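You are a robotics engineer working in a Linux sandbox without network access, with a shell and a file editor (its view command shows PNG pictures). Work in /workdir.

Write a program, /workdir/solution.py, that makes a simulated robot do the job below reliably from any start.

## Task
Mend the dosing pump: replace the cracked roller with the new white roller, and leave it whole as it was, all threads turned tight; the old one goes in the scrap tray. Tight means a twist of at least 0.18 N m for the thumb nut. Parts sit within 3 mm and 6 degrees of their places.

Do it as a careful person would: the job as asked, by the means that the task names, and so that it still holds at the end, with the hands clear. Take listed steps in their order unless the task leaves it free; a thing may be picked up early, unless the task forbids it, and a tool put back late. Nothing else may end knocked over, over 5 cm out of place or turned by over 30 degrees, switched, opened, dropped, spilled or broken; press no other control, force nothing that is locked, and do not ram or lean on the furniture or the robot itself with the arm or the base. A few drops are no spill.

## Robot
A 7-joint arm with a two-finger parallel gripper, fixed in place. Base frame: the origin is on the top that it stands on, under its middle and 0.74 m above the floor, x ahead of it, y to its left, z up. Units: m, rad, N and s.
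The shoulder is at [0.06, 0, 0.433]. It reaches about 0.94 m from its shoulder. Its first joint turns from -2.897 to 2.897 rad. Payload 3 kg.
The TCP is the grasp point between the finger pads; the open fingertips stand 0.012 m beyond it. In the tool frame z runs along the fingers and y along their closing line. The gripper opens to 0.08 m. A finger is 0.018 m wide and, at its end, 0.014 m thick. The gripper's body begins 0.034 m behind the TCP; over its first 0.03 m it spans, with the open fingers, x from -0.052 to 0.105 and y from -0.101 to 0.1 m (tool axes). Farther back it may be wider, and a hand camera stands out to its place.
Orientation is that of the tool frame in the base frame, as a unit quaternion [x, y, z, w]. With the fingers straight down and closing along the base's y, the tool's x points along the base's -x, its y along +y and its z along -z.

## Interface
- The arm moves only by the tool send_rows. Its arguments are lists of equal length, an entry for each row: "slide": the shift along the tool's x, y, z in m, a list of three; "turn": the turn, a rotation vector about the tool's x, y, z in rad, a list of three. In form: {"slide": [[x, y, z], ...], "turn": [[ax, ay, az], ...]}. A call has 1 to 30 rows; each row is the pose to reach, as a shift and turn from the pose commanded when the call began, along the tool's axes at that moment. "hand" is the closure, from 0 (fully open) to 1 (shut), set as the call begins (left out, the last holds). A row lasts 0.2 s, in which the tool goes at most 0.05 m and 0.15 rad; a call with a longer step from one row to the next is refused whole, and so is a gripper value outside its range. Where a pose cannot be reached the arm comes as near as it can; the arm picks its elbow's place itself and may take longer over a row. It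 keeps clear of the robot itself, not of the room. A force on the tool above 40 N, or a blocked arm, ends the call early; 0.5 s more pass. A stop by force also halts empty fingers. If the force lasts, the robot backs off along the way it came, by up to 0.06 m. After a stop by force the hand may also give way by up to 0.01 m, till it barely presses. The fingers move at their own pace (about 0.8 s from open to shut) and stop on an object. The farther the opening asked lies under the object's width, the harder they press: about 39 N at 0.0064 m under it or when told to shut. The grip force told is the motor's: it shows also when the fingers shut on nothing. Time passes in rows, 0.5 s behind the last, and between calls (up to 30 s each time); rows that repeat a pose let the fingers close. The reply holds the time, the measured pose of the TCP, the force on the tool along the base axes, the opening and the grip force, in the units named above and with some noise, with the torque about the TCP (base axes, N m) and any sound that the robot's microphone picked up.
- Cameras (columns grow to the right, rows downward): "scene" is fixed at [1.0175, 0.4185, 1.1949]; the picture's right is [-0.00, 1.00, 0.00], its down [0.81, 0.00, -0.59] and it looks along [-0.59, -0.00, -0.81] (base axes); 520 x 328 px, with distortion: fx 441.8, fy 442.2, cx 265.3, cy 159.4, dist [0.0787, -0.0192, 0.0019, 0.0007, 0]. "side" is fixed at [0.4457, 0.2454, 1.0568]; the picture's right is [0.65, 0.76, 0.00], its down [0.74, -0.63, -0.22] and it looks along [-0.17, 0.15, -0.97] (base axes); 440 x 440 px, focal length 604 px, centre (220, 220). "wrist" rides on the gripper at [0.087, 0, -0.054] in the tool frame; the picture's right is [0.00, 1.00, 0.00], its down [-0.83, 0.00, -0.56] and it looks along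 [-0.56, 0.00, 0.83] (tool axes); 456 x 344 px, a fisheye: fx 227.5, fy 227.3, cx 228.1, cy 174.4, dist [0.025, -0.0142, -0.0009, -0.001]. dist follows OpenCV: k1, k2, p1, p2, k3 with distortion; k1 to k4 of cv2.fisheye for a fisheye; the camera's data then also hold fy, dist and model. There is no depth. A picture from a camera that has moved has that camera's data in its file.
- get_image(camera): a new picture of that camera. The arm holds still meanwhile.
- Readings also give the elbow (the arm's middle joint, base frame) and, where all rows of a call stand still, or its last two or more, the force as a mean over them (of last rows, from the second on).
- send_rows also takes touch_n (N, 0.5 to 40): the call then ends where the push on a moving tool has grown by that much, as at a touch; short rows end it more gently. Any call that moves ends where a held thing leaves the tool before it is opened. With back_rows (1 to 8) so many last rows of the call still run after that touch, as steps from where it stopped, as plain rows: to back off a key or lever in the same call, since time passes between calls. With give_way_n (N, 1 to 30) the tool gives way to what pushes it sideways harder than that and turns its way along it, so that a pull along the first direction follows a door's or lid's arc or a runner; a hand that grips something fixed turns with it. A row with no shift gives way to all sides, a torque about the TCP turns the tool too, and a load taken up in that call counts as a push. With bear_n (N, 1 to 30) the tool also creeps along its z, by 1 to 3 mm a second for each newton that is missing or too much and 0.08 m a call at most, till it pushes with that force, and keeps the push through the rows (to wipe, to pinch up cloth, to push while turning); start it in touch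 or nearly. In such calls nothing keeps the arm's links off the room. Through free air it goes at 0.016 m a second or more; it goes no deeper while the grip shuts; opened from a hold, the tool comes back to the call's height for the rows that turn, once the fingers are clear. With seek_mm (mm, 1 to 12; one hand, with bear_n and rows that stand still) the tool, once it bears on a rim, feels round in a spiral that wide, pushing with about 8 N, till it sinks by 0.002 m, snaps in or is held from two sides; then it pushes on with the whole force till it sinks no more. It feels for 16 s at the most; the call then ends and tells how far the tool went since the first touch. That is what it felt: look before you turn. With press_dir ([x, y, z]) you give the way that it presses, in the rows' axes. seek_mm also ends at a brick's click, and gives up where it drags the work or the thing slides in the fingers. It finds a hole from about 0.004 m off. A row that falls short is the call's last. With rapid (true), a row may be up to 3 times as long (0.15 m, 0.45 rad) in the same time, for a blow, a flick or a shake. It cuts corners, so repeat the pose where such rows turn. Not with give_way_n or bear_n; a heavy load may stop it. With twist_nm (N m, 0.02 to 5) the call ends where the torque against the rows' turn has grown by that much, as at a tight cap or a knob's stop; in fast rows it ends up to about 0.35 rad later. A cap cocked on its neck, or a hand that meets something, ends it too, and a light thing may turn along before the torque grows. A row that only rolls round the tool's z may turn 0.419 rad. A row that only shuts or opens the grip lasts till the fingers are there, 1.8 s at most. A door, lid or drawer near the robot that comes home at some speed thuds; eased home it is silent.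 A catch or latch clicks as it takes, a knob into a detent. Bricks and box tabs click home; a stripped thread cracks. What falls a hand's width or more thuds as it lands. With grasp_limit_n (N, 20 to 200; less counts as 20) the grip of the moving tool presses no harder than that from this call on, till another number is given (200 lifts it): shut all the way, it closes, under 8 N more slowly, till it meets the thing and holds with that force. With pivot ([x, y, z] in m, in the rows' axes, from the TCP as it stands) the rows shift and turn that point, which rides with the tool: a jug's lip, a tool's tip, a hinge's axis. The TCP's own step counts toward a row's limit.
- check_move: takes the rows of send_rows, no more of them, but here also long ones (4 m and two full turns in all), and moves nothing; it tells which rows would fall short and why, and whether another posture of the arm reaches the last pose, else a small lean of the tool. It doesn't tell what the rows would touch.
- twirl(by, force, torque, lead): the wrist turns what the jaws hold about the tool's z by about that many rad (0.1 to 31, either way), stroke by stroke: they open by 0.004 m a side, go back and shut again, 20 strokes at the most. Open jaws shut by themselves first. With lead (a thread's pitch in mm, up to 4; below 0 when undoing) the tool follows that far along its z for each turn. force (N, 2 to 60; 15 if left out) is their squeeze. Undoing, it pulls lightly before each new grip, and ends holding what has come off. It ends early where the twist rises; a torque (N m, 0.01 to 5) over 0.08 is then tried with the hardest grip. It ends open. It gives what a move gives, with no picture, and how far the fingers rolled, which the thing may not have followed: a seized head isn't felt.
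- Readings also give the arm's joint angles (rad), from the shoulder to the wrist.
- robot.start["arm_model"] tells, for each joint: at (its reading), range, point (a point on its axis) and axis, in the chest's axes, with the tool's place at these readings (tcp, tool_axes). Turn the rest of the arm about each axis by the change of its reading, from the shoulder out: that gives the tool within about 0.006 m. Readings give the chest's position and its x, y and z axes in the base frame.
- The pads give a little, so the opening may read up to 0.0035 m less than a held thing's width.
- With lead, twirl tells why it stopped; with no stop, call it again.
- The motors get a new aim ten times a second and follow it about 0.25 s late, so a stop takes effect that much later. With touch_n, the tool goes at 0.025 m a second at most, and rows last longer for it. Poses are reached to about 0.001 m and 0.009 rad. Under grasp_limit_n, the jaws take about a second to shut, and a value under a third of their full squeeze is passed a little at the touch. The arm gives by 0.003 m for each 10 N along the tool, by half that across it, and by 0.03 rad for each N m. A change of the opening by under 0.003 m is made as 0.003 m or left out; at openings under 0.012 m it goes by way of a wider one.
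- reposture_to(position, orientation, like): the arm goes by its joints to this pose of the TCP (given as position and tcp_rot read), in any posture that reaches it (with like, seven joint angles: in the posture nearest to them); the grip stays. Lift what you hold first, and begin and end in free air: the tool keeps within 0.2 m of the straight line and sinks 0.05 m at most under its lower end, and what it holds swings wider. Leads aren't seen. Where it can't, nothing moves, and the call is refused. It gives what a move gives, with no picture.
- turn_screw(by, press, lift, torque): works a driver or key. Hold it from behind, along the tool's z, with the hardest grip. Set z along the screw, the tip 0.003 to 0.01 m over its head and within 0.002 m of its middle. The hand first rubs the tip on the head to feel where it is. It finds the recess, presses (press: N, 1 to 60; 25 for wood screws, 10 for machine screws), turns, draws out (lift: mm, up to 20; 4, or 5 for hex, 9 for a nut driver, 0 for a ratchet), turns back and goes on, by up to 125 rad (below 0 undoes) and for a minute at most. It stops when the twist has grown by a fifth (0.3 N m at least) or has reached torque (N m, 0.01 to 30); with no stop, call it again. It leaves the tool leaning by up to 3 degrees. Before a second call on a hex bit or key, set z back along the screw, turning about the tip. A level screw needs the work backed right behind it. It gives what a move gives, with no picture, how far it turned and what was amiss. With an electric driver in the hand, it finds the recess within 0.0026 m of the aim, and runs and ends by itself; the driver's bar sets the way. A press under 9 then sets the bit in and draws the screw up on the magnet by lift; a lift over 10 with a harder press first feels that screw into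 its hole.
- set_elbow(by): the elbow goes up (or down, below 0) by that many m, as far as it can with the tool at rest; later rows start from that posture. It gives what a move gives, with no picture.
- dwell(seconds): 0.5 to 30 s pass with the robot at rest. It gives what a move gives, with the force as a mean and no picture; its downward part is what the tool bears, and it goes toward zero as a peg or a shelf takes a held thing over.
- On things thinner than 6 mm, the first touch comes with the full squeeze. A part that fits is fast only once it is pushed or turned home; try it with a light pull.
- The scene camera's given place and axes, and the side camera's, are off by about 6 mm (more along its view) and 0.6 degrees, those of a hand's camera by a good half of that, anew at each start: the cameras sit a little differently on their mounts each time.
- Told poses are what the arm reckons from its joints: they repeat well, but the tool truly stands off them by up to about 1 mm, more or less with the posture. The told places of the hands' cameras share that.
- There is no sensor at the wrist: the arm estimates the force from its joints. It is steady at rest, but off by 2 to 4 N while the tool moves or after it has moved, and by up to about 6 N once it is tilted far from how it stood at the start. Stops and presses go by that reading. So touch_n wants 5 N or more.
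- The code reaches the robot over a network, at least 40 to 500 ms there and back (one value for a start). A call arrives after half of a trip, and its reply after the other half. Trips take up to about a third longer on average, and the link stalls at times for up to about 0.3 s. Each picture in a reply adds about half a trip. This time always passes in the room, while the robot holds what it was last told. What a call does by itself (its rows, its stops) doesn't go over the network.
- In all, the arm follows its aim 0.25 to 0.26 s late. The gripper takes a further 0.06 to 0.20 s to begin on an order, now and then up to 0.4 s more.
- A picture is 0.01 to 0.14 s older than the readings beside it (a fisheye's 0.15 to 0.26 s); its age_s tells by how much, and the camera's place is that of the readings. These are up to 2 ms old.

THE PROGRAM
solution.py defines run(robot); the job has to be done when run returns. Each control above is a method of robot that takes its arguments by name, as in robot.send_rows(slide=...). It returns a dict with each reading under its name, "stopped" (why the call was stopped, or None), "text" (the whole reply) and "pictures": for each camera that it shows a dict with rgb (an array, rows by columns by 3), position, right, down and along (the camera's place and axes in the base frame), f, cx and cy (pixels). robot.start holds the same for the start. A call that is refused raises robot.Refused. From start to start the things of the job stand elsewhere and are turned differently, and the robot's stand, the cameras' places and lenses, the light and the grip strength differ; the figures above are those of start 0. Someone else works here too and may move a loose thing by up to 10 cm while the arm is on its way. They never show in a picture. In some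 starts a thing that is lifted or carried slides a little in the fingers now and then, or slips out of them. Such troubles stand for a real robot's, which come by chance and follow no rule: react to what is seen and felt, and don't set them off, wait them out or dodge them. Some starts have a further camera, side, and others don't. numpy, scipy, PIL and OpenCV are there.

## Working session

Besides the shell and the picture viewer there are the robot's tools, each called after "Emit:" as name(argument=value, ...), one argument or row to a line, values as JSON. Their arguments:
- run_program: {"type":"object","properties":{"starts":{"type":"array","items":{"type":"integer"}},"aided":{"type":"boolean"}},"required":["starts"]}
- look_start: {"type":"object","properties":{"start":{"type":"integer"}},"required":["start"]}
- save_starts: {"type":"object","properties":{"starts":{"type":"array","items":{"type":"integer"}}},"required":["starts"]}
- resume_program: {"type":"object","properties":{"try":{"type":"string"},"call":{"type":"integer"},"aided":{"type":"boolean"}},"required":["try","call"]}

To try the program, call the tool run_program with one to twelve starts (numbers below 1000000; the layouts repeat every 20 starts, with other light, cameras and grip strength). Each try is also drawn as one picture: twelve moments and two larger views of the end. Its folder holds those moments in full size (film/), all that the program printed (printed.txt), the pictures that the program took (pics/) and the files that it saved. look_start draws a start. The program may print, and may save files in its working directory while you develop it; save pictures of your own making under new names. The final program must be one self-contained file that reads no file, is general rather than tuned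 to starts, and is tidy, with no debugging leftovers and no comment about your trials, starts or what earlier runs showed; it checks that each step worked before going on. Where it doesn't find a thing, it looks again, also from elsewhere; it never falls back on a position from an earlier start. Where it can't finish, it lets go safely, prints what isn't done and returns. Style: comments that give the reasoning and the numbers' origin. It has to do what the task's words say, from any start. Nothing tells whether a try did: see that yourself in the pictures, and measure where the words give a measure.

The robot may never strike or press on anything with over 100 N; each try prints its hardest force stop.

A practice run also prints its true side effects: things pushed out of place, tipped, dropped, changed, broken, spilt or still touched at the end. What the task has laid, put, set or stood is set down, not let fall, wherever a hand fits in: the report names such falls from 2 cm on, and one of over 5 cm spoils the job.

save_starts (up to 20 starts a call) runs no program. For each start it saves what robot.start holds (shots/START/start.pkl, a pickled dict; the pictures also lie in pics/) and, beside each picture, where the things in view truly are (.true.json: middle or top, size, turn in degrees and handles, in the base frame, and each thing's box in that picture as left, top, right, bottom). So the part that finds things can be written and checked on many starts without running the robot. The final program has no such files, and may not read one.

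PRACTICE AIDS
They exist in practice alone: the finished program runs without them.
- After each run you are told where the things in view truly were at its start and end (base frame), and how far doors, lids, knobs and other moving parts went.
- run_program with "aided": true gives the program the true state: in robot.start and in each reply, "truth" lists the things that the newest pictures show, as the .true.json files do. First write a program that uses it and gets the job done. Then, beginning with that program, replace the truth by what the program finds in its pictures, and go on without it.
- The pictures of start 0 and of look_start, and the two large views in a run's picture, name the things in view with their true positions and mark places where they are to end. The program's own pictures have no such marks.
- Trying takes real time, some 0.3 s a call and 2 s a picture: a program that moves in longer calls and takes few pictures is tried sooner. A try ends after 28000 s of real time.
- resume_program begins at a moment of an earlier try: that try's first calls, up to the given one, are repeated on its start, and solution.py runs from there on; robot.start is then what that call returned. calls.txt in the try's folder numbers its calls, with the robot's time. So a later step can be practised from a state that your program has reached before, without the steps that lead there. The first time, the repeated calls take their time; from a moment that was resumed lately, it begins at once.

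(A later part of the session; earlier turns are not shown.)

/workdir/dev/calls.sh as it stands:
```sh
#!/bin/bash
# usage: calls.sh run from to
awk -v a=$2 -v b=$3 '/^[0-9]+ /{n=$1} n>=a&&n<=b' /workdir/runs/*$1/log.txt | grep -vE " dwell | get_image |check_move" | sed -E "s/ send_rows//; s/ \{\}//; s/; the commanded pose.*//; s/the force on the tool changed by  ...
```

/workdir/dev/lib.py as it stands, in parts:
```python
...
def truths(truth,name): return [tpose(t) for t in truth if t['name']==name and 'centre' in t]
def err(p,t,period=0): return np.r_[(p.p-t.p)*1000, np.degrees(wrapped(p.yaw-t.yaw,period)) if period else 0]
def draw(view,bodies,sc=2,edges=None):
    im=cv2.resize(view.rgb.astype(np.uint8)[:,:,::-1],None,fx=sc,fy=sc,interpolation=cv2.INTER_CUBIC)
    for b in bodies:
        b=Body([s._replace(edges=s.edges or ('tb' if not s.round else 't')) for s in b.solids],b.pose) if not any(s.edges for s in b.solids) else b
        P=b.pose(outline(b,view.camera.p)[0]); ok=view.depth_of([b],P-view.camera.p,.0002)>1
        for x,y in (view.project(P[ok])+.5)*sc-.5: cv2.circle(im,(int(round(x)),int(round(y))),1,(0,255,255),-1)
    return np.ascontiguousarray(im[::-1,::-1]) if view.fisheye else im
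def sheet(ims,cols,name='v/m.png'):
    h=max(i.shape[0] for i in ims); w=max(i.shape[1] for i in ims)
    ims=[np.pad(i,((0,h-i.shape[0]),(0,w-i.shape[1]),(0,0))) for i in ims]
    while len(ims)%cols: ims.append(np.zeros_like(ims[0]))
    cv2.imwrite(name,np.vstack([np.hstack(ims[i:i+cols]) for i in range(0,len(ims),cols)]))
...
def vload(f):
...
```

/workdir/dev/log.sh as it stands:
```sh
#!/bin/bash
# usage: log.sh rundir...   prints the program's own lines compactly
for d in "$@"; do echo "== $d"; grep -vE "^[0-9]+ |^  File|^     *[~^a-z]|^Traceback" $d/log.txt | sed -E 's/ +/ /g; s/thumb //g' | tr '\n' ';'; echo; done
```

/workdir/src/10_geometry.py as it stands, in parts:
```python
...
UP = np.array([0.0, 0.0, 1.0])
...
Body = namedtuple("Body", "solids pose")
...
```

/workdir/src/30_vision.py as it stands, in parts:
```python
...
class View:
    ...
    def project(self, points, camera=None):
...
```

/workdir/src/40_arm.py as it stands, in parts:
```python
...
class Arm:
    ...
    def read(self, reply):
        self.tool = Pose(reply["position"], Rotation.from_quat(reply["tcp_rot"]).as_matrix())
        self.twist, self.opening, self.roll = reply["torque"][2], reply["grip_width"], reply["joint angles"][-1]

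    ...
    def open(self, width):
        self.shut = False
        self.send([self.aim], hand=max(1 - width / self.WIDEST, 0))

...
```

Emit:
run_program(
  starts=[34,35,36,40,26,48,49,50,52,54,55,62],
  aided=true,
)

```text
start 34: the program ran to its end; ended at 793 s after 455 calls; force stops 2, the hardest at 46 N; side effects: none; picture: runs/017_start34/film.png
truly, at the start (base frame, m): white roller middle [0.227, 0.508, 0.073], turned 45.0 degrees; white roller middle [0.238, 0.468, 0.073], turned 45.0 degrees; white roller middle [0.203, 0.356, 0.013], turned 150.0 degrees; roller spider middle [0.24, 0.496, 0.095], turned 45.0 degrees; pump cover middle [0.244, 0.491, 0.098], turned 45.0 degrees; thumb nut middle [0.197, 0.445, 0.119], turned 45.0 degrees; thumb nut middle [0.291, 0.538, 0.119], turned 45.0 degrees; cracked roller middle [0.267, 0.498, 0.073], turned 45.0 degrees; scrap tray top [0.45, 0.655, 0.004], turned -64.0 degrees; pump leaflet middle [0.119, 0.689, 0.133], turned 38.0 degrees
truly, at the end (base frame, m): white roller middle [0.227, 0.508, 0.073], turned 45.0 degrees; white roller middle [0.238, 0.468, 0.073], turned 45.0 degrees; white roller middle [0.268, 0.498, 0.073], turned -128.0 degrees; roller spider middle [0.242, 0.497, 0.095], turned 13.0 degrees; pump cover middle [0.485, 0.365, 0.029], turned 45.0 degrees; thumb nut middle [0.343, 0.393, 0.008], turned 46.0 degrees; thumb nut middle [0.385, 0.464, 0.008], turned 47.0 degrees; cracked roller middle [0.45, 0.657, 0.017], turned 28.0 degrees; scrap tray top [0.45, 0.655, 0.004], turned -64.0 degrees
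returned 455 calls, cpu 26 | put the spider on: the arm was stopped on its way. put the spider on: the arm was stopped on its way. put the spider on: the arm was stopped on its way. put the spider on: the arm was stopped on its way. put the spider on: the arm was stopped on its way. put the spider on: the arm was stopped on its way. put the spider on: the arm was stopped on its way. Stopped: eight tries were in vain. Not done: put the spider on; put the cover on; put the right thumb nut on;

start 35: the program ran to its end; ended at 960 s after 561 calls; force stops 1, the hardest at 40 N; side effects: none; picture: runs/017_start35/film.png
truly, at the start (base frame, m): white roller middle [0.47, 0.299, 0.073], turned 0.0 degrees; white roller middle [0.449, 0.263, 0.073], turned 0.0 degrees; white roller middle [0.452, 0.359, 0.013], turned -8.0 degrees; roller spider middle [0.47, 0.281, 0.095], turned 0.0 degrees; pump cover middle [0.47, 0.275, 0.098], turned 0.0 degrees; thumb nut middle [0.404, 0.275, 0.119], turned 0.0 degrees; thumb nut middle [0.536, 0.275, 0.119], turned 0.0 degrees; cracked roller middle [0.491, 0.263, 0.073], turned 0.0 degrees; scrap tray top [0.522, 0.123, 0.004], turned 40.0 degrees; pump leaflet middle [0.558, 0.492, 0.133], turned -3.0 degrees; scrap tray middle [0.522, 0.123, 0.011], turned 40.0 degrees
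truly, at the end (base frame, m): white roller middle [0.47, 0.299, 0.073], turned 0.0 degrees; white roller middle [0.449, 0.263, 0.073], turned 0.0 degrees; white roller middle [0.491, 0.263, 0.073], turned 56.0 degrees; roller spider middle [0.47, 0.282, 0.095], turned 0.0 degrees; pump cover middle [0.47, 0.275, 0.098], turned 0.0 degrees; thumb nut middle [0.404, 0.275, 0.119], turned 75.0 degrees; thumb nut middle [0.536, 0.275, 0.119], turned 87.0 degrees; cracked roller middle [0.522, 0.122, 0.017], turned -51.0 degrees; scrap tray top [0.522, 0.123, 0.004], turned 40.0 degrees; scrap tray middle [0.522, 0.123, 0.011], turned 40.0 degrees; pump leaflet middle [0.558, 0.492, 0.133], turned -3.0 degrees
returned 561 calls, cpu 26 | put the cover on: it isn't where it was. The pump is mended.

start 36: the program ran to its end; ended at 970 s after 532 calls; force stops 0; side effects: none; picture: runs/017_start36/film.png
truly, at the start (base frame, m): white roller middle [0.121, 0.473, 0.073], turned 45.0 degrees; white roller middle [0.132, 0.433, 0.073], turned 45.0 degrees; white roller middle [0.318, 0.585, 0.013], turned -163.0 degrees; roller spider middle [0.134, 0.46, 0.095], turned 45.0 degrees; pump cover middle [0.138, 0.456, 0.098], turned 45.0 degrees; thumb nut middle [0.091, 0.409, 0.119], turned 45.0 degrees; thumb nut middle [0.185, 0.503, 0.119], turned 45.0 degrees; cracked roller middle [0.161, 0.462, 0.073], turned 45.0 degrees; scrap tray top [0.412, 0.519, 0.004], turned 58.0 degrees; scrap tray middle [0.412, 0.519, 0.011], turned 58.0 degrees
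truly, at the end (base frame, m): white roller middle [0.121, 0.473, 0.073], turned 45.0 degrees; white roller middle [0.132, 0.433, 0.073], turned 45.0 degrees; white roller middle [0.161, 0.462, 0.073], turned -109.0 degrees; roller spider middle [0.134, 0.461, 0.095], turned 45.0 degrees; pump cover middle [0.139, 0.456, 0.098], turned 45.0 degrees; thumb nut middle [0.091, 0.409, 0.119], turned 126.0 degrees; thumb nut middle [0.185, 0.503, 0.119], turned 139.0 degrees; cracked roller middle [0.413, 0.521, 0.017], turned -7.0 degrees; scrap tray top [0.412, 0.519, 0.004], turned 58.0 degrees; scrap tray middle [0.412, 0.519, 0.011], turned 58.0 degrees
returned 532 calls, cpu 23 | The pump is mended.

start 40: the program ran to its end; ended at 935 s after 532 calls; force stops 0; side effects: none; picture: runs/017_start40/film.png
truly, at the start (base frame, m): white roller middle [0.156, 0.438, 0.073], turned 45.0 degrees; white roller middle [0.167, 0.398, 0.073], turned 45.0 degrees; white roller middle [0.24, 0.587, 0.013], turned 134.0 degrees; roller spider middle [0.169, 0.425, 0.095], turned 45.0 degrees; pump cover middle [0.173, 0.421, 0.098], turned 45.0 degrees; thumb nut middle [0.127, 0.374, 0.119], turned 45.0 degrees; thumb nut middle [0.22, 0.467, 0.119], turned 45.0 degrees; cracked roller middle [0.197, 0.427, 0.073], turned 45.0 degrees; scrap tray top [0.427, 0.557, 0.004], turned -102.0 degrees; scrap tray middle [0.427, 0.557, 0.011], turned -102.0 degrees
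truly, at the end (base frame, m): white roller middle [0.156, 0.438, 0.073], turned 45.0 degrees; white roller middle [0.167, 0.398, 0.073], turned 45.0 degrees; white roller middle [0.196, 0.427, 0.073], turned -162.0 degrees; roller spider middle [0.169, 0.426, 0.095], turned 45.0 degrees; pump cover middle [0.174, 0.421, 0.098], turned 45.0 degrees; thumb nut middle [0.127, 0.374, 0.119], turned -61.0 degrees; thumb nut middle [0.22, 0.467, 0.119], turned 133.0 degrees; cracked roller middle [0.427, 0.556, 0.017], turned -12.0 degrees; scrap tray top [0.427, 0.557, 0.004], turned -102.0 degrees; scrap tray middle [0.427, 0.557, 0.011], turned -102.0 degrees
returned 532 calls, cpu 23 | The pump is mended.

start 26: the program ran to its end; ended at 705 s after 367 calls; force stops 0; side effects: none; picture: runs/017_start26/film.png
truly, at the start (base frame, m): white roller middle [0.156, 0.438, 0.073], turned 45.0 degrees; white roller middle [0.167, 0.398, 0.073], turned 45.0 degrees; white roller middle [0.359, 0.416, 0.013], turned 175.0 degrees; roller spider middle [0.169, 0.425, 0.095], turned 45.0 degrees; pump cover middle [0.173, 0.421, 0.098], turned 45.0 degrees; thumb nut middle [0.127, 0.374, 0.119], turned 45.0 degrees; thumb nut middle [0.22, 0.467, 0.119], turned 45.0 degrees; cracked roller middle [0.197, 0.427, 0.073], turned 45.0 degrees; scrap tray top [0.351, 0.597, 0.004], turned -99.0 degrees; pump leaflet middle [-0.068, 0.595, 0.133], turned 56.0 degrees
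truly, at the end (base frame, m): white roller middle [0.156, 0.438, 0.073], turned 45.0 degrees; white roller middle [0.167, 0.398, 0.073], turned 45.0 degrees; white roller middle [0.197, 0.427, 0.073], turned -131.0 degrees; roller spider middle [0.168, 0.425, 0.095], turned 46.0 degrees; pump cover middle [0.174, 0.421, 0.098], turned 45.0 degrees; thumb nut middle [0.399, 0.337, 0.008], turned 47.0 degrees; thumb nut middle [0.265, 0.385, 0.008], turned 87.0 degrees; cracked roller middle [0.351, 0.596, 0.017], turned -9.0 degrees; scrap tray top [0.351, 0.597, 0.004], turned -99.0 degrees; scrap tray middle [0.351, 0.597, 0.011], turned -99.0 degrees; pump leaflet middle [-0.068, 0.595, 0.133], turned 56.0 degrees
returned 367 calls, cpu 24 | take the right thumb nut off: it slipped out of the fingers. put the cover on: it isn't where it was. put the cover on: it slipped out of the fingers. Stopped: there is no room to take the right thumb nut. Not done: put the right thumb nut on; tighten the right

start 48: the program ran to its end; ended at 1111 s after 573 calls; force stops 0; side effects: none; picture: runs/017_start48/film.png
truly, at the start (base frame, m): white roller middle [0.262, 0.473, 0.073], turned 45.0 degrees; white roller middle [0.273, 0.433, 0.073], turned 45.0 degrees; white roller middle [0.247, 0.556, 0.013], turned -83.0 degrees; roller spider middle [0.275, 0.46, 0.095], turned 45.0 degrees; pump cover middle [0.279, 0.456, 0.098], turned 45.0 degrees; thumb nut middle [0.233, 0.409, 0.119], turned 45.0 degrees; thumb nut middle [0.326, 0.503, 0.119], turned 45.0 degrees; cracked roller middle [0.303, 0.462, 0.073], turned 45.0 degrees; scrap tray top [0.5, 0.638, 0.004], turned 8.0 degrees
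truly, at the end (base frame, m): white roller middle [0.262, 0.473, 0.073], turned 45.0 degrees; white roller middle [0.273, 0.433, 0.073], turned 45.0 degrees; white roller middle [0.303, 0.463, 0.073], turned -10.0 degrees; roller spider middle [0.275, 0.46, 0.095], turned 46.0 degrees; pump cover middle [0.28, 0.456, 0.098], turned 45.0 degrees; thumb nut middle [0.233, 0.409, 0.119], turned 120.0 degrees; thumb nut middle [0.326, 0.503, 0.119], turned 126.0 degrees; cracked roller middle [0.484, 0.636, 0.017], turned 63.0 degrees; scrap tray top [0.5, 0.638, 0.004], turned 8.0 degrees; scrap tray middle [0.5, 0.638, 0.011], turned 8.0 degrees
returned 573 calls, cpu 26 | The pump is mended.

start 49: the program ran to its end; ended at 485 s after 271 calls; force stops 0; side effects: none; picture: runs/017_start49/film.png
truly, at the start (base frame, m): white roller middle [0.227, 0.438, 0.073], turned 45.0 degrees; white roller middle [0.238, 0.397, 0.073], turned 45.0 degrees; white roller middle [0.193, 0.504, 0.013], turned 111.0 degrees; roller spider middle [0.24, 0.425, 0.095], turned 45.0 degrees; pump cover middle [0.244, 0.421, 0.098], turned 45.0 degrees; thumb nut middle [0.197, 0.374, 0.119], turned 45.0 degrees; thumb nut middle [0.291, 0.467, 0.119], turned 45.0 degrees; cracked roller middle [0.267, 0.427, 0.073], turned 45.0 degrees; scrap tray top [0.485, 0.638, 0.004], turned 132.0 degrees; pump leaflet middle [0.065, 0.62, 0.133], turned 37.0 degrees
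truly, at the end (base frame, m): white roller middle [0.227, 0.438, 0.073], turned 45.0 degrees; white roller middle [0.238, 0.397, 0.073], turned 45.0 degrees; white roller middle [0.193, 0.504, 0.013], turned 111.0 degrees; roller spider middle [0.48, 0.241, 0.009], turned 45.0 degrees; pump cover middle [0.512, 0.435, 0.029], turned 45.0 degrees; thumb nut middle [0.372, 0.378, 0.008], turned 49.0 degrees; thumb nut middle [0.414, 0.308, 0.008], turned 49.0 degrees; cracked roller middle [0.267, 0.427, 0.073], turned 45.0 degrees; scrap tray top [0.485, 0.638, 0.004], turned 132.0 degrees; pump leaflet middle [0.065, 0.62, 0.133], turned 37.0 degrees
returned 271 calls, cpu 17 | Stopped: the spider was not found. Not done: take the spider off; find the cracked roller; put the cracked rol

start 50: the program ran to its end; ended at 867 s after 546 calls; force stops 0; side effects: none; picture: runs/017_start50/film.png
truly, at the start (base frame, m): white roller middle [0.57, 0.149, 0.073], turned 0.0 degrees; white roller middle [0.549, 0.113, 0.073], turned 0.0 degrees; white roller middle [0.679, 0.044, 0.013], turned -12.0 degrees; roller spider middle [0.57, 0.131, 0.095], turned 0.0 degrees; pump cover middle [0.57, 0.125, 0.098], turned 0.0 degrees; thumb nut middle [0.504, 0.125, 0.119], turned 0.0 degrees; thumb nut middle [0.636, 0.125, 0.119], turned 0.0 degrees; cracked roller middle [0.591, 0.113, 0.073], turned 0.0 degrees; scrap tray top [0.672, -0.066, 0.004], turned -171.0 degrees; scrap tray middle [0.672, -0.066, 0.011], turned -171.0 degrees
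truly, at the end (base frame, m): white roller middle [0.57, 0.149, 0.073], turned 0.0 degrees; white roller middle [0.549, 0.113, 0.073], turned 0.0 degrees; white roller middle [0.591, 0.113, 0.073], turned 24.0 degrees; roller spider middle [0.57, 0.131, 0.095], turned 1.0 degrees; pump cover middle [0.571, 0.125, 0.098], turned 0.0 degrees; thumb nut middle [0.504, 0.125, 0.119], turned -97.0 degrees; thumb nut middle [0.636, 0.125, 0.119], turned 91.0 degrees; cracked roller middle [0.672, -0.066, 0.017], turned -54.0 degrees; scrap tray top [0.672, -0.066, 0.004], turned -171.0 degrees; scrap tray middle [0.672, -0.066, 0.011], turned -171.0 degrees
returned 546 calls, cpu 25 | The pump is mended.

start 52: the program ran to its end; ended at 521 s after 317 calls; force stops 0; side effects: none; picture: runs/017_start52/film.png
truly, at the start (base frame, m): white roller middle [0.192, 0.473, 0.073], turned 45.0 degrees; white roller middle [0.202, 0.433, 0.073], turned 45.0 degrees; white roller middle [0.345, 0.537, 0.013], turned -139.0 degrees; roller spider middle [0.204, 0.46, 0.095], turned 45.0 degrees; pump cover middle [0.209, 0.456, 0.098], turned 45.0 degrees; thumb nut middle [0.162, 0.409, 0.119], turned 45.0 degrees; thumb nut middle [0.255, 0.503, 0.119], turned 45.0 degrees; cracked roller middle [0.232, 0.462, 0.073], turned 45.0 degrees; scrap tray top [0.439, 0.395, 0.004], turned 139.0 degrees; pump leaflet middle [0.023, 0.543, 0.133], turned 35.0 degrees
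truly, at the end (base frame, m): white roller middle [0.192, 0.473, 0.073], turned 45.0 degrees; white roller middle [0.202, 0.433, 0.073], turned 45.0 degrees; white roller middle [0.232, 0.462, 0.073], turned -122.0 degrees; roller spider middle [0.381, 0.71, 0.009], turned 42.0 degrees; pump cover middle [0.563, 0.527, 0.029], turned 45.0 degrees; thumb nut middle [0.308, 0.356, 0.008], turned 49.0 degrees; thumb nut middle [0.421, 0.555, 0.008], turned 48.0 degrees; cracked roller middle [0.44, 0.396, 0.017], turned -59.0 degrees; scrap tray top [0.439, 0.395, 0.004], turned 139.0 degrees; pump leaflet middle [0.023, 0.543, 0.133], turned 35.0 degrees; scrap tray middle [0.439, 0.395, 0.011], turned 139.0 degrees
returned 317 calls, cpu 19 | put the spider on: it isn't where it was. Stopped: there is no room to take the spider. Not done: put the spider on; put the cover on; put the right thu

start 54: the program ran to its end; ended at 1055 s after 542 calls; force stops 0; side effects: none; picture: runs/017_start54/film.png
truly, at the start (base frame, m): white roller middle [0.227, 0.508, 0.073], turned 45.0 degrees; white roller middle [0.238, 0.468, 0.073], turned 45.0 degrees; white roller middle [0.203, 0.356, 0.013], turned 150.0 degrees; roller spider middle [0.24, 0.496, 0.095], turned 45.0 degrees; pump cover middle [0.244, 0.491, 0.098], turned 45.0 degrees; thumb nut middle [0.197, 0.445, 0.119], turned 45.0 degrees; thumb nut middle [0.291, 0.538, 0.119], turned 45.0 degrees; cracked roller middle [0.267, 0.498, 0.073], turned 45.0 degrees; scrap tray top [0.45, 0.655, 0.004], turned -64.0 degrees
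truly, at the end (base frame, m): white roller middle [0.227, 0.508, 0.073], turned 45.0 degrees; white roller middle [0.238, 0.468, 0.073], turned 45.0 degrees; white roller middle [0.267, 0.498, 0.073], turned -128.0 degrees; roller spider middle [0.24, 0.496, 0.095], turned 45.0 degrees; pump cover middle [0.244, 0.491, 0.098], turned 45.0 degrees; thumb nut middle [0.197, 0.445, 0.119], turned -60.0 degrees; thumb nut middle [0.291, 0.538, 0.119], turned -52.0 degrees; cracked roller middle [0.451, 0.656, 0.017], turned 26.0 degrees; scrap tray top [0.45, 0.655, 0.004], turned -64.0 degrees; scrap tray middle [0.45, 0.655, 0.011], turned -64.0 degrees; pump leaflet middle [0.119, 0.689, 0.133], turned 38.0 degrees
returned 542 calls, cpu 25 | The pump is mended.

start 55: the program ran to its end; ended at 930 s after 557 calls; force stops 0; side effects: none; picture: runs/017_start55/film.png
truly, at the start (base frame, m): white roller middle [0.47, 0.299, 0.073], turned 0.0 degrees; white roller middle [0.449, 0.263, 0.073], turned 0.0 degrees; white roller middle [0.452, 0.359, 0.013], turned -8.0 degrees; roller spider middle [0.47, 0.281, 0.095], turned 0.0 degrees; pump cover middle [0.47, 0.275, 0.098], turned 0.0 degrees; thumb nut middle [0.404, 0.275, 0.119], turned 0.0 degrees; thumb nut middle [0.536, 0.275, 0.119], turned 0.0 degrees; cracked roller middle [0.491, 0.263, 0.073], turned 0.0 degrees; scrap tray top [0.522, 0.123, 0.004], turned 40.0 degrees; scrap tray middle [0.522, 0.123, 0.011], turned 40.0 degrees; pump leaflet middle [0.558, 0.492, 0.133], turned -3.0 degrees
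truly, at the end (base frame, m): white roller middle [0.47, 0.299, 0.073], turned 0.0 degrees; white roller middle [0.449, 0.263, 0.073], turned 0.0 degrees; white roller middle [0.491, 0.263, 0.073], turned 71.0 degrees; roller spider middle [0.471, 0.281, 0.095], turned 0.0 degrees; pump cover middle [0.471, 0.275, 0.098], turned 0.0 degrees; thumb nut middle [0.404, 0.275, 0.119], turned -105.0 degrees; thumb nut middle [0.536, 0.275, 0.119], turned -76.0 degrees; cracked roller middle [0.523, 0.123, 0.017], turned -50.0 degrees; scrap tray top [0.522, 0.123, 0.004], turned 40.0 degrees; scrap tray middle [0.522, 0.123, 0.011], turned 40.0 degrees; pump leaflet middle [0.558, 0.492, 0.133], turned -3.0 degrees
returned 557 calls, cpu 25 | The pump is mended.

start 62: the program ran to its end; ended at 920 s after 542 calls; force stops 0; side effects: none; picture: runs/017_start62/film.png
truly, at the start (base frame, m): white roller middle [0.227, 0.438, 0.073], turned 45.0 degrees; white roller middle [0.238, 0.397, 0.073], turned 45.0 degrees; white roller middle [0.327, 0.552, 0.013], turned -158.0 degrees; roller spider middle [0.24, 0.425, 0.095], turned 45.0 degrees; pump cover middle [0.244, 0.421, 0.098], turned 45.0 degrees; thumb nut middle [0.197, 0.374, 0.119], turned 45.0 degrees; thumb nut middle [0.291, 0.467, 0.119], turned 45.0 degrees; cracked roller middle [0.267, 0.427, 0.073], turned 45.0 degrees; scrap tray top [0.423, 0.377, 0.004], turned 2.0 degrees; scrap tray middle [0.423, 0.377, 0.011], turned 2.0 degrees
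truly, at the end (base frame, m): white roller middle [0.227, 0.438, 0.073], turned 45.0 degrees; white roller middle [0.238, 0.397, 0.073], turned 45.0 degrees; white roller middle [0.267, 0.427, 0.073], turned -166.0 degrees; roller spider middle [0.24, 0.426, 0.095], turned 45.0 degrees; pump cover middle [0.244, 0.422, 0.098], turned 45.0 degrees; thumb nut middle [0.197, 0.374, 0.119], turned -60.0 degrees; thumb nut middle [0.291, 0.467, 0.119], turned 133.0 degrees; cracked roller middle [0.423, 0.377, 0.017], turned -15.0 degrees; scrap tray top [0.423, 0.377, 0.004], turned 2.0 degrees; scrap tray middle [0.423, 0.377, 0.011], turned 2.0 degrees; pump leaflet middle [0.023, 0.472, 0.133], turned 40.0 degrees
returned 542 calls, cpu 26 | The pump is mended.
```

```bash
cd /workdir && dev/log.sh runs/017_start34 runs/017_start26 runs/017_start49 runs/017_start52 | cut -c1-2600
```

```text
== runs/017_start34
 agree 0.78; agree 0.79; agree 0.76; agree 0.75; agree 0.75; agree 0.77; agree 0.72; fill 1.00; FOUND left nut in the pump; off True; FOUND left nut on the table; fill 0.99; FOUND right nut in the pump; off True; FOUND right nut on the table; fill 0.83; FOUND cover in the pump; FOUND cover on the table; fill 0.95; FOUND spider in the pump; FOUND spider on the table; fill 0.00; fill 0.00; fill 1.00; fill 1.00; FOUND cracked roller in the pump; intray 0.055; FOUND cracked roller in the tray; FOUND new roller on the table; take [-0.6, 0.9]; fill 1.00; held [-0.0, 0.1, 1.5, -0.0]; slip_on True; fill 1.00; FOUND new roller in the pump; FOUND spider on the table; take [-0.4, 0.6]; fill 0.98; held [-0.0, 0.0, -2.2, 0.1]; held [-0.1, 0.1, -5.9, 22.3]; held [0.1, -0.2, 0.3, -0.1]; slip_on True; fill 0.12; fill 0.10;While trying to put the spider on: the arm was stopped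 on its way.; fill 0.09; fill 0.11;While trying to put the spider on: the arm was stopped on its way.; fill 0.10; fill 0.07;While trying to put the spider on: the arm was stopped on its way.; fill 0.09; fill 0.08;While trying to put the spider on: the arm was stopped on its way.; fill 0.09; fill 0.08;While trying to put the spider on: the arm was stopped on its way.; fill 0.06; fill 0.10;While trying to put the spider on: the arm was stopped on its way.; fill 0.03; fill 0.04;While trying to put the spider on: the arm was stopped on its way.;Stopped: eight tries were in vain. Not done: put the spider on; put the cover on; put the right nut on; tighten the right nut; put the left nut on; tighten the left nut; see that the cracked roller is still in the tray.;
== runs/017_start26
 agree 0.81; agree 0.81; agree 0.81; agree 0.82; agree 0.73; agree 0.73; agree 0.72; fill 1.00; FOUND left nut in the pump; off True; FOUND left nut on the table; fill 1.00; FOUND right nut in the pump; off True;While trying to take the right nut off: it slipped out of the fingers.; FOUND right nut on the table; fill 0.85; FOUND cover in the pump; FOUND cover on the table; fill 0.98; FOUND spider in the pump; FOUND spider on the table; fill 0.00; fill 0.00; fill 1.00; fill 1.00; FOUND cracked roller in the pump; intray 0.050; FOUND cracked roller in the tray; FOUND new roller on the table; take [-0.2, 0.2]; fill 1.00; held [-0.1, -0.0, 0.5, 0.0]; slip_on True; fill 1.00; FOUND new roller in the pump; FOUND spider on the table; take [-0.3, 0.2]; fill 1.00; held [0.1, -0.1, 0.2, -0.6]; slip_on True; fill 1.00; FOUND spider in the pump; FOUND cover on the table; take [-3.0, -1.6]; fill 0.00;While trying to put the cover on: it isn't where it was.; FOUND cover on the table; take [0.0, 1.1]; fill 0.38;While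 trying to put the cover on: it slipped out of the fingers.; FOUND cover on the table; take [0.3, 0.2]; fill 0.79; held [-0.3, -0.3, 1.3, 0.2]; slip_on True; fill 0.84; FOUND cover in the pump; FOUND right nut on the table;Stopped: there is no room to take the right nut. Not done: put the right nut on; tighten the right nut; put the left nut on; tighten the left nut; see that the cracked roller is still in the tray.;
== runs/017_start49
 agree 0.81; agree 0.79; agree 0.80; agree 0.80; agree 0.63; agree 0.64; agree 0.71; fill 0.45; FOUND left nut in the pump; off True; FOUND left nut on the table; fill 0.39; FOUND right nut in the pump; off True; FOUND right nut on the table; fill 0.85; FOUND cover in the pump; FOUND cover on the table; fill 0.62; FOUND spider in the pump;Stopped: the spider was not found. Not done: take the spider off; find the cracked roller; put the cracked roller in the tray; put the new roller on; put the spider on; put the cover on; put the right nut on; tighten the right nut; put the left nut on; tighten the left nut; see that the cracked roller is still in the tray.;
== runs/017_start52
 agree 0.81; agree 0.81; agree 0.81; agree 0.81; agree 0.71; agree 0.68; agree 0.69; fill 1.00; FOUND left nut in the pump; off True; FOUND left nut on the table; fill 1.00; FOUND right nut in the pump; off True; FOUND right nut on the table; fill 0.83; FOUND cover in the pump; FOUND cover on the table; fill 1.00; FOUND spider in the pump; FOUND spider on the table; fill 0.00; fill 0.00; fill 1.00; fill 1.00; FOUND cracked roller in the pump; intray 0.048; FOUND cracked roller in the tray; FOUND new roller on the table; take [-0.6, -0.0]; fill 1.00; held [-0.1, -0.2, 1.2, -0.0]; slip_on True; fill 1.00; FOUND new roller in the pump; FOUND spider on the table; take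 [0.0, 0.0]; fill 0.00;While trying to put the spider on: it isn't where it was.; FOUND spider on the table;Stopped: there is no room to take the spider. Not done: put the spider on; put the cover on; put the right nut on; tighten the right nut; put the left nut on; tighten the left nut; see that the cracked roller is still in the tray.;
```

```bash
cd /workdir && cat dev/pics.py dev/fake.py dev/t_surv2.py; python dev/t_surv2.py 017
```

```text
# usage: pics.py cols run:call[,call..] ...   draws the looks made at or after these calls
exec(open('/workdir/dev/lib.py').read())
ims=[]
for a in sys.argv[2:]:
    r,cs=a.split(':'); fs=sorted(glob.glob(f'/workdir/runs/*{r}/v*.pkl'))
    for c in cs.split(','):
        f=[f for f in fs if int(f[-8:-4])>=int(c)][0]; v=vload(f)
        b=[Body(v.kind.solids,v.pose or v.tool*v.hold)] if v.kind else []
        im=draw(v,b,1); cv2.putText(im,f'{r} {f[-8:-4]} {v.d["st"][:30]}',(2,12),0,.4,(0,255,255)); ims.append(im)
sheet(ims,int(sys.argv[1]))
exec(open('/workdir/dev/lib.py').read())
for f in sorted(glob.glob('/workdir/src/[45]*.py')): exec(compile(open(f).read(), f, 'exec'))
class Fake:
    start=load('/workdir/shots/0/start.pkl')
    def check_move(s,**k): return {}
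def fakejob(f):
    v=vload(f); j=Job(Fake()); d=v.d; P=lambda q: q and Pose(*q)
    j.pump,j.leaflet,j.mount,j.hold=v.pump,P(d['leaflet']),P(d['mount']),v.hold
    if len(d['parts'])<len(j.parts): j.parts.remove(j.rollers[2]); j.old.seat=j.new.seat=ROLLER_SEATS[2]
    for p,(n,q) in zip(j.parts,d['parts']): p.pose=P(q)
    j.held=None if d['held'] is None else j.parts[d['held']]; j.arm.aim=j.arm.tool=v.tool; j.arm.opening=d['w']
    return j,v
exec(open('/workdir/dev/lib.py').read())
for d in sorted(sum([glob.glob(f'runs/{a}*') for a in sys.argv[1:]],[])):
    fs=sorted(glob.glob(d+'/v*.pkl'))
    if len(fs)<9: continue
    p=load(fs[8]); T=[t for f in fs[:7] for t in truths(load(f)['truth'] or [],'pump cover')]
    if not T or not p['pump']: continue
    m=Pose().step_to(Pose(*p['mount']))
    print(d[5:],err(Pose(*p['pump']),T[0].at_height(0),np.pi)[[0,1,3]],m*1000)
017_start26 [ 0.17 -0.26  0.02] [ 0.99  7.09  0.34  6.64  5.85 -4.18]
017_start34 [0.69 0.19 0.05] [ 3.93 -0.63 -5.69  3.    3.21 -6.1 ]
017_start35 [-0.23  0.69  0.13] [ 0.4   2.48 -4.48 -3.84  2.37 -3.43]
017_start36 [0.01 0.51 0.18] [-1.53 -2.6  -1.02 -8.15  3.4  -7.16]
017_start40 [ 0.69 -0.75 -0.06] [ 2.44 -0.59 -0.31 -2.47  2.13  4.96]
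017_start48 [-0.17  0.15  0.14] [-2.6  -1.72  1.56  2.13  1.14 -9.01]
017_start49 [-0.27 -0.38  0.09] [-4.12 -2.46  2.52 -2.32 -2.67 -3.79]
017_start50 [0.3  0.89 0.13] [ 2.36 -1.69 -5.13 -6.97  7.94 -1.67]
017_start52 [-0.6  -0.64  0.03] [-1.94  0.8   3.72 -4.71  8.27 -0.86]
017_start54 [ 0.6   0.61 -0.08] [ 2.05 -1.45 -5.36 -9.86  3.63  7.92]
017_start55 [ 1.04 -0.11  0.1 ] [ 0.97 -0.29 -5.26  0.78  5.75 -1.12]
017_start62 [ 0.15 -0.45  0.06] [-3.46  1.04 -5.31 -3.85 -0.92 -8.6 ]
```

```bash
cd /workdir && grep -n "FOUND\|held\|While" runs/017_start34/log.txt | sed -n 12,24p; awk '/FOUND new roller in the pump/{f=1} f&&/^[0-9]+ /{print $1; exit}' runs/017_start34/log.txt; cat dev/lib.py
```

```text
316:   held [-0.0, 0.1, 1.5, -0.0]
327:   FOUND new roller in the pump
331:   FOUND spider on the table
346:   held [-0.0, 0.0, -2.2, 0.1]
351:   held [-0.1, 0.1, -5.9, 22.3]
356:   held [0.1, -0.2, 0.3, -0.1]
378:While trying to put the spider on: the arm was stopped on its way.
413:While trying to put the spider on: the arm was stopped on its way.
430:While trying to put the spider on: the arm was stopped on its way.
447:While trying to put the spider on: the arm was stopped on its way.
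464:While trying to put the spider on: the arm was stopped on its way.
499:While trying to put the spider on: the arm was stopped on its way.
516:While trying to put the spider on: the arm was stopped on its way.
293
import glob, pickle, json, time, sys
for f in sorted(glob.glob('/workdir/src/[123]*.py')): exec(compile(open(f).read(), f, 'exec'))
np.set_printoptions(precision=2, suppress=True, linewidth=200)
def load(f): return pickle.load(open(f,'rb'))
def tpose(t):
    p=Pose([*t['centre'][:2],t['foot_top_z'][0]])*turned('z',np.radians(t['yaw']))
    if t['name']=='roller spider': p=p*Pose([0,-.006,0])
    return p
def truths(truth,name): return [tpose(t) for t in truth if t['name']==name and 'centre' in t]
def err(p,t,period=0): return np.r_[(p.p-t.p)*1000, np.degrees(wrapped(p.yaw-t.yaw,period)) if period else 0]
def draw(view,bodies,sc=2,edges=None):
    im=cv2.resize(view.rgb.astype(np.uint8)[:,:,::-1],None,fx=sc,fy=sc,interpolation=cv2.INTER_CUBIC)
    for b in bodies:
        b=Body([s._replace(edges=s.edges or ('tb' if not s.round else 't')) for s in b.solids],b.pose) if not any(s.edges for s in b.solids) else b
        P=b.pose(outline(b,view.camera.p)[0]); ok=view.depth_of([b],P-view.camera.p,.0002)>1
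        for x,y in (view.project(P[ok])+.5)*sc-.5: cv2.circle(im,(int(round(x)),int(round(y))),1,(0,255,255),-1)
    return np.ascontiguousarray(im[::-1,::-1]) if view.fisheye else im
def sheet(ims,cols,name='v/m.png'):
    h=max(i.shape[0] for i in ims); w=max(i.shape[1] for i in ims)
    ims=[np.pad(i,((0,h-i.shape[0]),(0,w-i.shape[1]),(0,0))) for i in ims]
    while len(ims)%cols: ims.append(np.zeros_like(ims[0]))
    cv2.imwrite(name,np.vstack([np.hstack(ims[i:i+cols]) for i in range(0,len(ims),cols)]))
KINDS={'left thumb nut':NUT,'right thumb nut':NUT,'cover':COVER,'spider':SPIDER,'roller':NEW_ROLLER,'new roller':NEW_ROLLER,'cracked roller':OLD_ROLLER,'scrap tray':TRAY}
def vload(f):
    p=load(f); P=lambda q: q and Pose(*q); tool=Pose(p['tcp'],p['R'])
    known=[Body(hand_solids(p['w']),tool),STAND]+[Body(s,P(p[k])) for s,k in ((HOUSING,'pump'),(LEAFLET,'leaflet')) if p[k]]
    known+=[Body(KINDS[n].solids,P(q)) for i,(n,q) in enumerate(p['parts']) if q and i!=p['at']]
    if p['held'] is not None and p['held']!=p['at']: known.append(Body(KINDS[p['parts'][p['held']][0]].solids,tool*P(p['hold'])))
    v=View(p,P(p['mount']),known); v.d=p; v.tool=tool; v.pump=P(p['pump']); v.hold=P(p['hold'])
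    v.name,v.pose=(p['parts'][p['at']][0],P(p['parts'][p['at']][1])) if p['at'] is not None else (None,None); v.kind=KINDS.get(v.name)
    return v
```

```bash
cd /workdir && dev/calls.sh 017_start34 293 372 200; ls runs/017_start34/v03*.pkl | tr '\n' ' '
```

```text
293 find>locate>look_down_on>travel>move n=11 p=[0.4496,0.5415,0.16] j7=-1.138 F=[1.0,-0.1,2.1] T=[-0.21,0.02,-0.16] w=0.031 g=0.1 
   FOUND spider on the table
297 take>open n=1 {hand: 0.587} p=[0.4495,0.5415,0.1601] j7=-1.138 F=[1.1,-0.1,2.2] T=[-0.18,0.01,-0.15] w=0.0339 g=0.1 
298 take>travel>move n=9 p=[0.4859,0.507,0.0431] j7=-1.185 F=[0.3,1.4,2.5] T=[-0.24,0.05,-0.32] w=0.0339 g=0.0 
   take [-0.4,0.6]
   fill 0.98
301 take>feel n=11 {touch_n: 8} p=[0.4847,0.5072,0.0207] j7=-1.18 F=[1.0,0.3,3.2] T=[-0.04,0.07,-0.04] w=0.0339 g=0.1 
302 take>grip n=1 {hand: 1.0,lim: 200} p=[0.4847,0.5072,0.0208] j7=-1.18 F=[0.9,0.3,3.3] T=[-0.01,0.03,-0.06] w=0.0209 g=38.2 
303 lift>feel n=8 {touch_n: 28} p=[0.4853,0.5069,0.0562] j7=-1.185 F=[-0.8,0.7,2.7] T=[-0.05,-0.05,-0.2] w=0.0209 g=38.0 
305 install>slip_on>travel>move n=14 p=[0.2437,0.4916,0.1253] j7=-0.747 F=[-1.6,0.8,3.4] T=[-0.15,-0.15,-0.09] w=0.0209 g=38.1 
   held [-0.0,0.0,-2.2,0.1]
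309 install>slip_on>travel>move n=6 p=[0.2442,0.4916,0.1277] j7=-0.75 F=[0.4,0.5,2.0] T=[-0.27,-0.06,-0.26] w=0.0209 g=37.6 
   held [-0.1,0.1,-5.9,22.3]
313 install>slip_on>travel>move n=9 p=[0.2449,0.4921,0.1342] j7=-0.431 F=[0.9,1.2,1.5] T=[-0.18,0.13,-0.1] w=0.0209 g=38.2 
   held [0.1,-0.2,0.3,-0.1]
316 install>slip_on>home_in n=5 p=[0.244,0.4917,0.134] j7=-0.429 F=[0.1,0.5,2.4] T=[-0.18,-0.19,-0.12] w=0.0209 g=38.6 
317 install>slip_on>home_in n=5 p=[0.2446,0.4915,0.1342] j7=-0.431 F=[0.5,-0.9,1.3] T=[0.05,0.0,-0.18] w=0.0209 g=38.1 
318 install>slip_on>feel n=15 {touch_n: 6} p=[0.2448,0.4921,0.1145] j7=-0.408 F=[-0.9,-1.7,3.6] T=[0.24,-0.12,-0.22] w=0.0209 g=37.7 stopped in row 15: touch
   slip_on True
319 install>let_go>open n=1 {hand: 0.587} p=[0.2448,0.4921,0.1145] j7=-0.408 F=[-0.7,-1.7,3.4] T=[0.24,-0.12,-0.22] w=0.0331 g=0.1 
320 install>let_go>move n=3 p=[0.2446,0.4916,0.1364] j7=-0.433 F=[-0.2,-0.1,0.7] T=[-0.19,0.1,-0.23] w=0.0331 g=0.1 
321 find>in_seat>look_down_on>travel>move n=9 p=[0.2089,0.5264,0.1606] j7=-0.71 F=[0.2,-0.8,2.2] T=[0.14,-0.01,-0.06] w=0.0331 g=0.1 
   fill 0.12
324 find>in_seat>look_down_on>travel>move n=16 p=[0.1957,0.4802,0.1601] j7=-1.566 F=[-0.4,0.7,2.4] T=[-0.13,-0.06,-0.06] w=0.0331 g=0.0 
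   fill 0.10
327 find>locate>look_down_on>travel>move n=15 p=[0.209,0.5275,0.16] j7=-0.714 F=[1.1,-0.7,1.7] T=[0.15,0.07,-0.3] w=0.0331 g=0.0 
330 find>locate>look_down_on>travel>move n=10 p=[0.2099,0.527,0.3201] j7=-0.948 F=[1.5,-0.6,1.7] T=[0.03,0.2,-0.21] w=0.0331 g=0.0 
333 find>locate>look_down_on>travel>move n=25 p=[-0.2499,0.332,0.3203] j7=0.757 F=[2.1,1.1,1.7] T=[-0.27,0.25,-0.28] w=0.0331 g=0.1 out of reach,approached as far as the arm can: row 17 (row 17: the a
While trying to put the spider on: the arm was stopped on its way.
334 back_off n=6 {touch_n: 20} p=[-0.2498,0.3323,0.3503] j7=0.761 F=[0.1,-0.6,3.0] T=[-0.02,-0.07,-0.33] w=0.0331 g=0.0 
335 find>in_seat>look_down_on>travel>move n=24 p=[0.2094,0.5262,0.1597] j7=-0.255 F=[-0.2,0.5,0.6] T=[-0.02,-0.05,-0.32] w=0.0331 g=0.0 
   fill 0.09
338 find>in_seat>look_down_on>travel>move n=16 p=[0.1961,0.4803,0.1597] j7=-1.196 F=[0.3,0.4,0.8] T=[-0.07,0.16,-0.11] w=0.0331 g=0.0 
   fill 0.11
341 find>locate>look_down_on>travel>move n=16 p=[0.2095,0.5269,0.1598] j7=-0.248 F=[0.8,0.0,1.7] T=[-0.06,-0.12,-0.14] w=0.0331 g=0.0 
344 find>locate>look_down_on>travel>move n=10 p=[0.2093,0.5264,0.3199] j7=-0.284 F=[0.2,0.0,1.0] T=[-0.17,-0.02,-0.22] w=0.0331 g=0.1 
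347 find>locate>look_down_on>travel>move n=9 p=[0.2951,0.442,0.3195] j7=-0.454 F=[0.5,-0.7,2.1] T=[-0.1,0.16,-0.28] w=0.0331 g=0.0 
350 find>locate>look_down_on>travel>move n=10 p=[0.2943,0.6117,0.3201] j7=-0.508 F=[1.5,-1.6,1.9] T=[0.04,0.17,-0.18] w=0.0331 g=0.1 
353 find>locate>look_down_on>travel>move n=13 p=[0.1252,0.4418,0.3204] j7=-0.08 F=[-0.3,-0.8,1.6] T=[0.03,0.01,-0.21] w=0.0331 g=0.0 
356 find>locate>look_down_on>travel>move n=7 p=[0.0899,0.4768,0.3203] j7=-0.024 F=[-1.3,0.5,3.2] T=[-0.06,-0.21,-0.21] w=0.0331 g=0.1 
359 find>locate>look_down_on>travel>move n=9 p=[0.1527,0.5826,0.3197] j7=-0.218 F=[-0.1,-1.1,1.8] T=[-0.12,-0.1,-0.14] w=0.0331 g=0.1 
362 find>locate>look_down_on>travel>move n=30 p=[-0.5419,0.2519,0.1606] j7=1.049 F=[0.4,-0.1,2.3] T=[0.09,0.11,-0.01] w=0.0331 g=0.1 
365 find>locate>look_down_on>travel>move n=30 p=[-0.4616,0.4094,0.321] j7=0.719 F=[-0.7,-0.6,0.8] T=[0.04,0.04,-0.11] w=0.0331 g=0.1  stopped in row 12: the force on the tool passed its limit at 46 N 
While trying to put the spider on: the arm was stopped on its way.
366 back_off n=6 {touch_n: 20} p=[-0.4621,0.4086,0.3508] j7=0.703 F=[1.0,-0.3,1.7] T=[-0.04,0.09,-0.3] w=0.0331 g=0.0 
367 find>in_seat>look_down_on>travel>move n=29 p=[0.2087,0.5251,0.1596] j7=-0.251 F=[0.6,-0.3,1.5] T=[-0.15,0.07,-0.26] w=0.0331 g=0.1 
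   fill 0.10
370 find>in_seat>look_down_on>travel>move n=16 p=[0.1955,0.4797,0.1601] j7=-1.197 F=[0.3,0.4,2.3] T=[-0.08,0.09,-0.2] w=0.0331 g=0.0 
   fill 0.07
runs/017_start34/v0300.pkl runs/017_start34/v0307.pkl runs/017_start34/v0311.pkl runs/017_start34/v0315.pkl runs/017_start34/v0323.pkl runs/017_start34/v0326.pkl runs/017_start34/v0329.pkl runs/017_start34/v0332.pkl runs/017_start34/v0337.pkl runs/017_start34/v0340.pkl runs/017_start34/v0343.pkl runs/017_start34/v0346.pkl runs/017_start34/v0349.pkl runs/017_start34/v0352.pkl runs/017_start34/v0355.pkl runs/017_start34/v0358.pkl runs/017_start34/v0361.pkl runs/017_start34/v0364.pkl runs/017_start34/v0369.pkl runs/017_start34/v0372.pkl runs/017_start34/v0375.pkl runs/017_start34/v0378.pkl runs/017_start34/v0383.pkl runs/017_start34/v0386.pkl runs/017_start34/v0389.pkl runs/017_start34/v0392.pkl runs/017_start34/v0397.pkl 
```

```bash
cd /workdir && cat > dev/t_h34.py <<'E'
exec(open('/workdir/dev/lib.py').read())
ims=[]
for n in (300,307,311,315,323,326):
    v=vload(f'runs/017_start34/v{n:04d}.pkl')
    T=truths(v.d['truth'],'roller spider')
    sup=v.pose or v.tool*v.hold
    print(n,[ (err(sup,t,2*np.pi/3), np.degrees(t.yaw), t.p) for t in T], [t for t in v.d['truth'] if t['name']=='roller spider'])
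    im=draw(v,[Body(v.kind.solids,sup)],3)
    c=(v.size-1-v.project(sup(0.005*UP)))*3; x,y=c.astype(int)
    ims.append(im[max(y-200,0):y+200,max(x-220,0):x+220])
sheet(ims,3)
E
python dev/t_h34.py
```

```text
300 [(array([1.04, 0.13, 0.  , 0.44]), np.float64(45.00000000000001), array([0.48, 0.51, 0.  ]))] [{'name': 'roller spider', 'centre': [0.48, 0.511, 0.009], 'size': [0.057, 0.052, 0.018], 'yaw': 45.0, 'tilt': 0, 'foot_top_z': [0.0, 0.018]}]
307 [(array([ 0.45, -0.87, -0.9 , -0.18]), np.float64(45.00000000000001), array([0.24, 0.49, 0.1 ]))] [{'name': 'roller spider', 'centre': [0.24, 0.496, 0.114], 'size': [0.057, 0.052, 0.018], 'yaw': 45.0, 'tilt': 0, 'foot_top_z': [0.105, 0.123]}]
311 [(array([ 0.4 ,  0.32, -2.24, -0.07]), np.float64(45.00000000000001), array([0.24, 0.49, 0.11]))] [{'name': 'roller spider', 'centre': [0.24, 0.495, 0.116], 'size': [0.057, 0.052, 0.018], 'yaw': 45.0, 'tilt': 0, 'foot_top_z': [0.107, 0.125]}]
315 [(array([ 0.59,  0.1 , -8.07, 22.32]), np.float64(23.000000000000004), array([0.24, 0.49, 0.11]))] [{'name': 'roller spider', 'centre': [0.242, 0.497, 0.122], 'size': [0.057, 0.052, 0.018], 'yaw': 23.0, 'tilt': 0, 'foot_top_z': [0.113, 0.131]}]
323 [(array([ 1.58,  0.42, -0.47, 32.32]), np.float64(13.000000000000002), array([0.24, 0.49, 0.09]))] [{'name': 'roller spider', 'centre': [0.242, 0.497, 0.095], 'size': [0.057, 0.052, 0.018], 'yaw': 13.0, 'tilt': 0, 'foot_top_z': [0.086, 0.104]}]
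326 [(array([ 1.58,  0.42, -0.47, 32.32]), np.float64(13.000000000000002), array([0.24, 0.49, 0.09]))] [{'name': 'roller spider', 'centre': [0.242, 0.497, 0.095], 'size': [0.057, 0.052, 0.018], 'yaw': 13.0, 'tilt': 0, 'foot_top_z': [0.086, 0.104]}]
```

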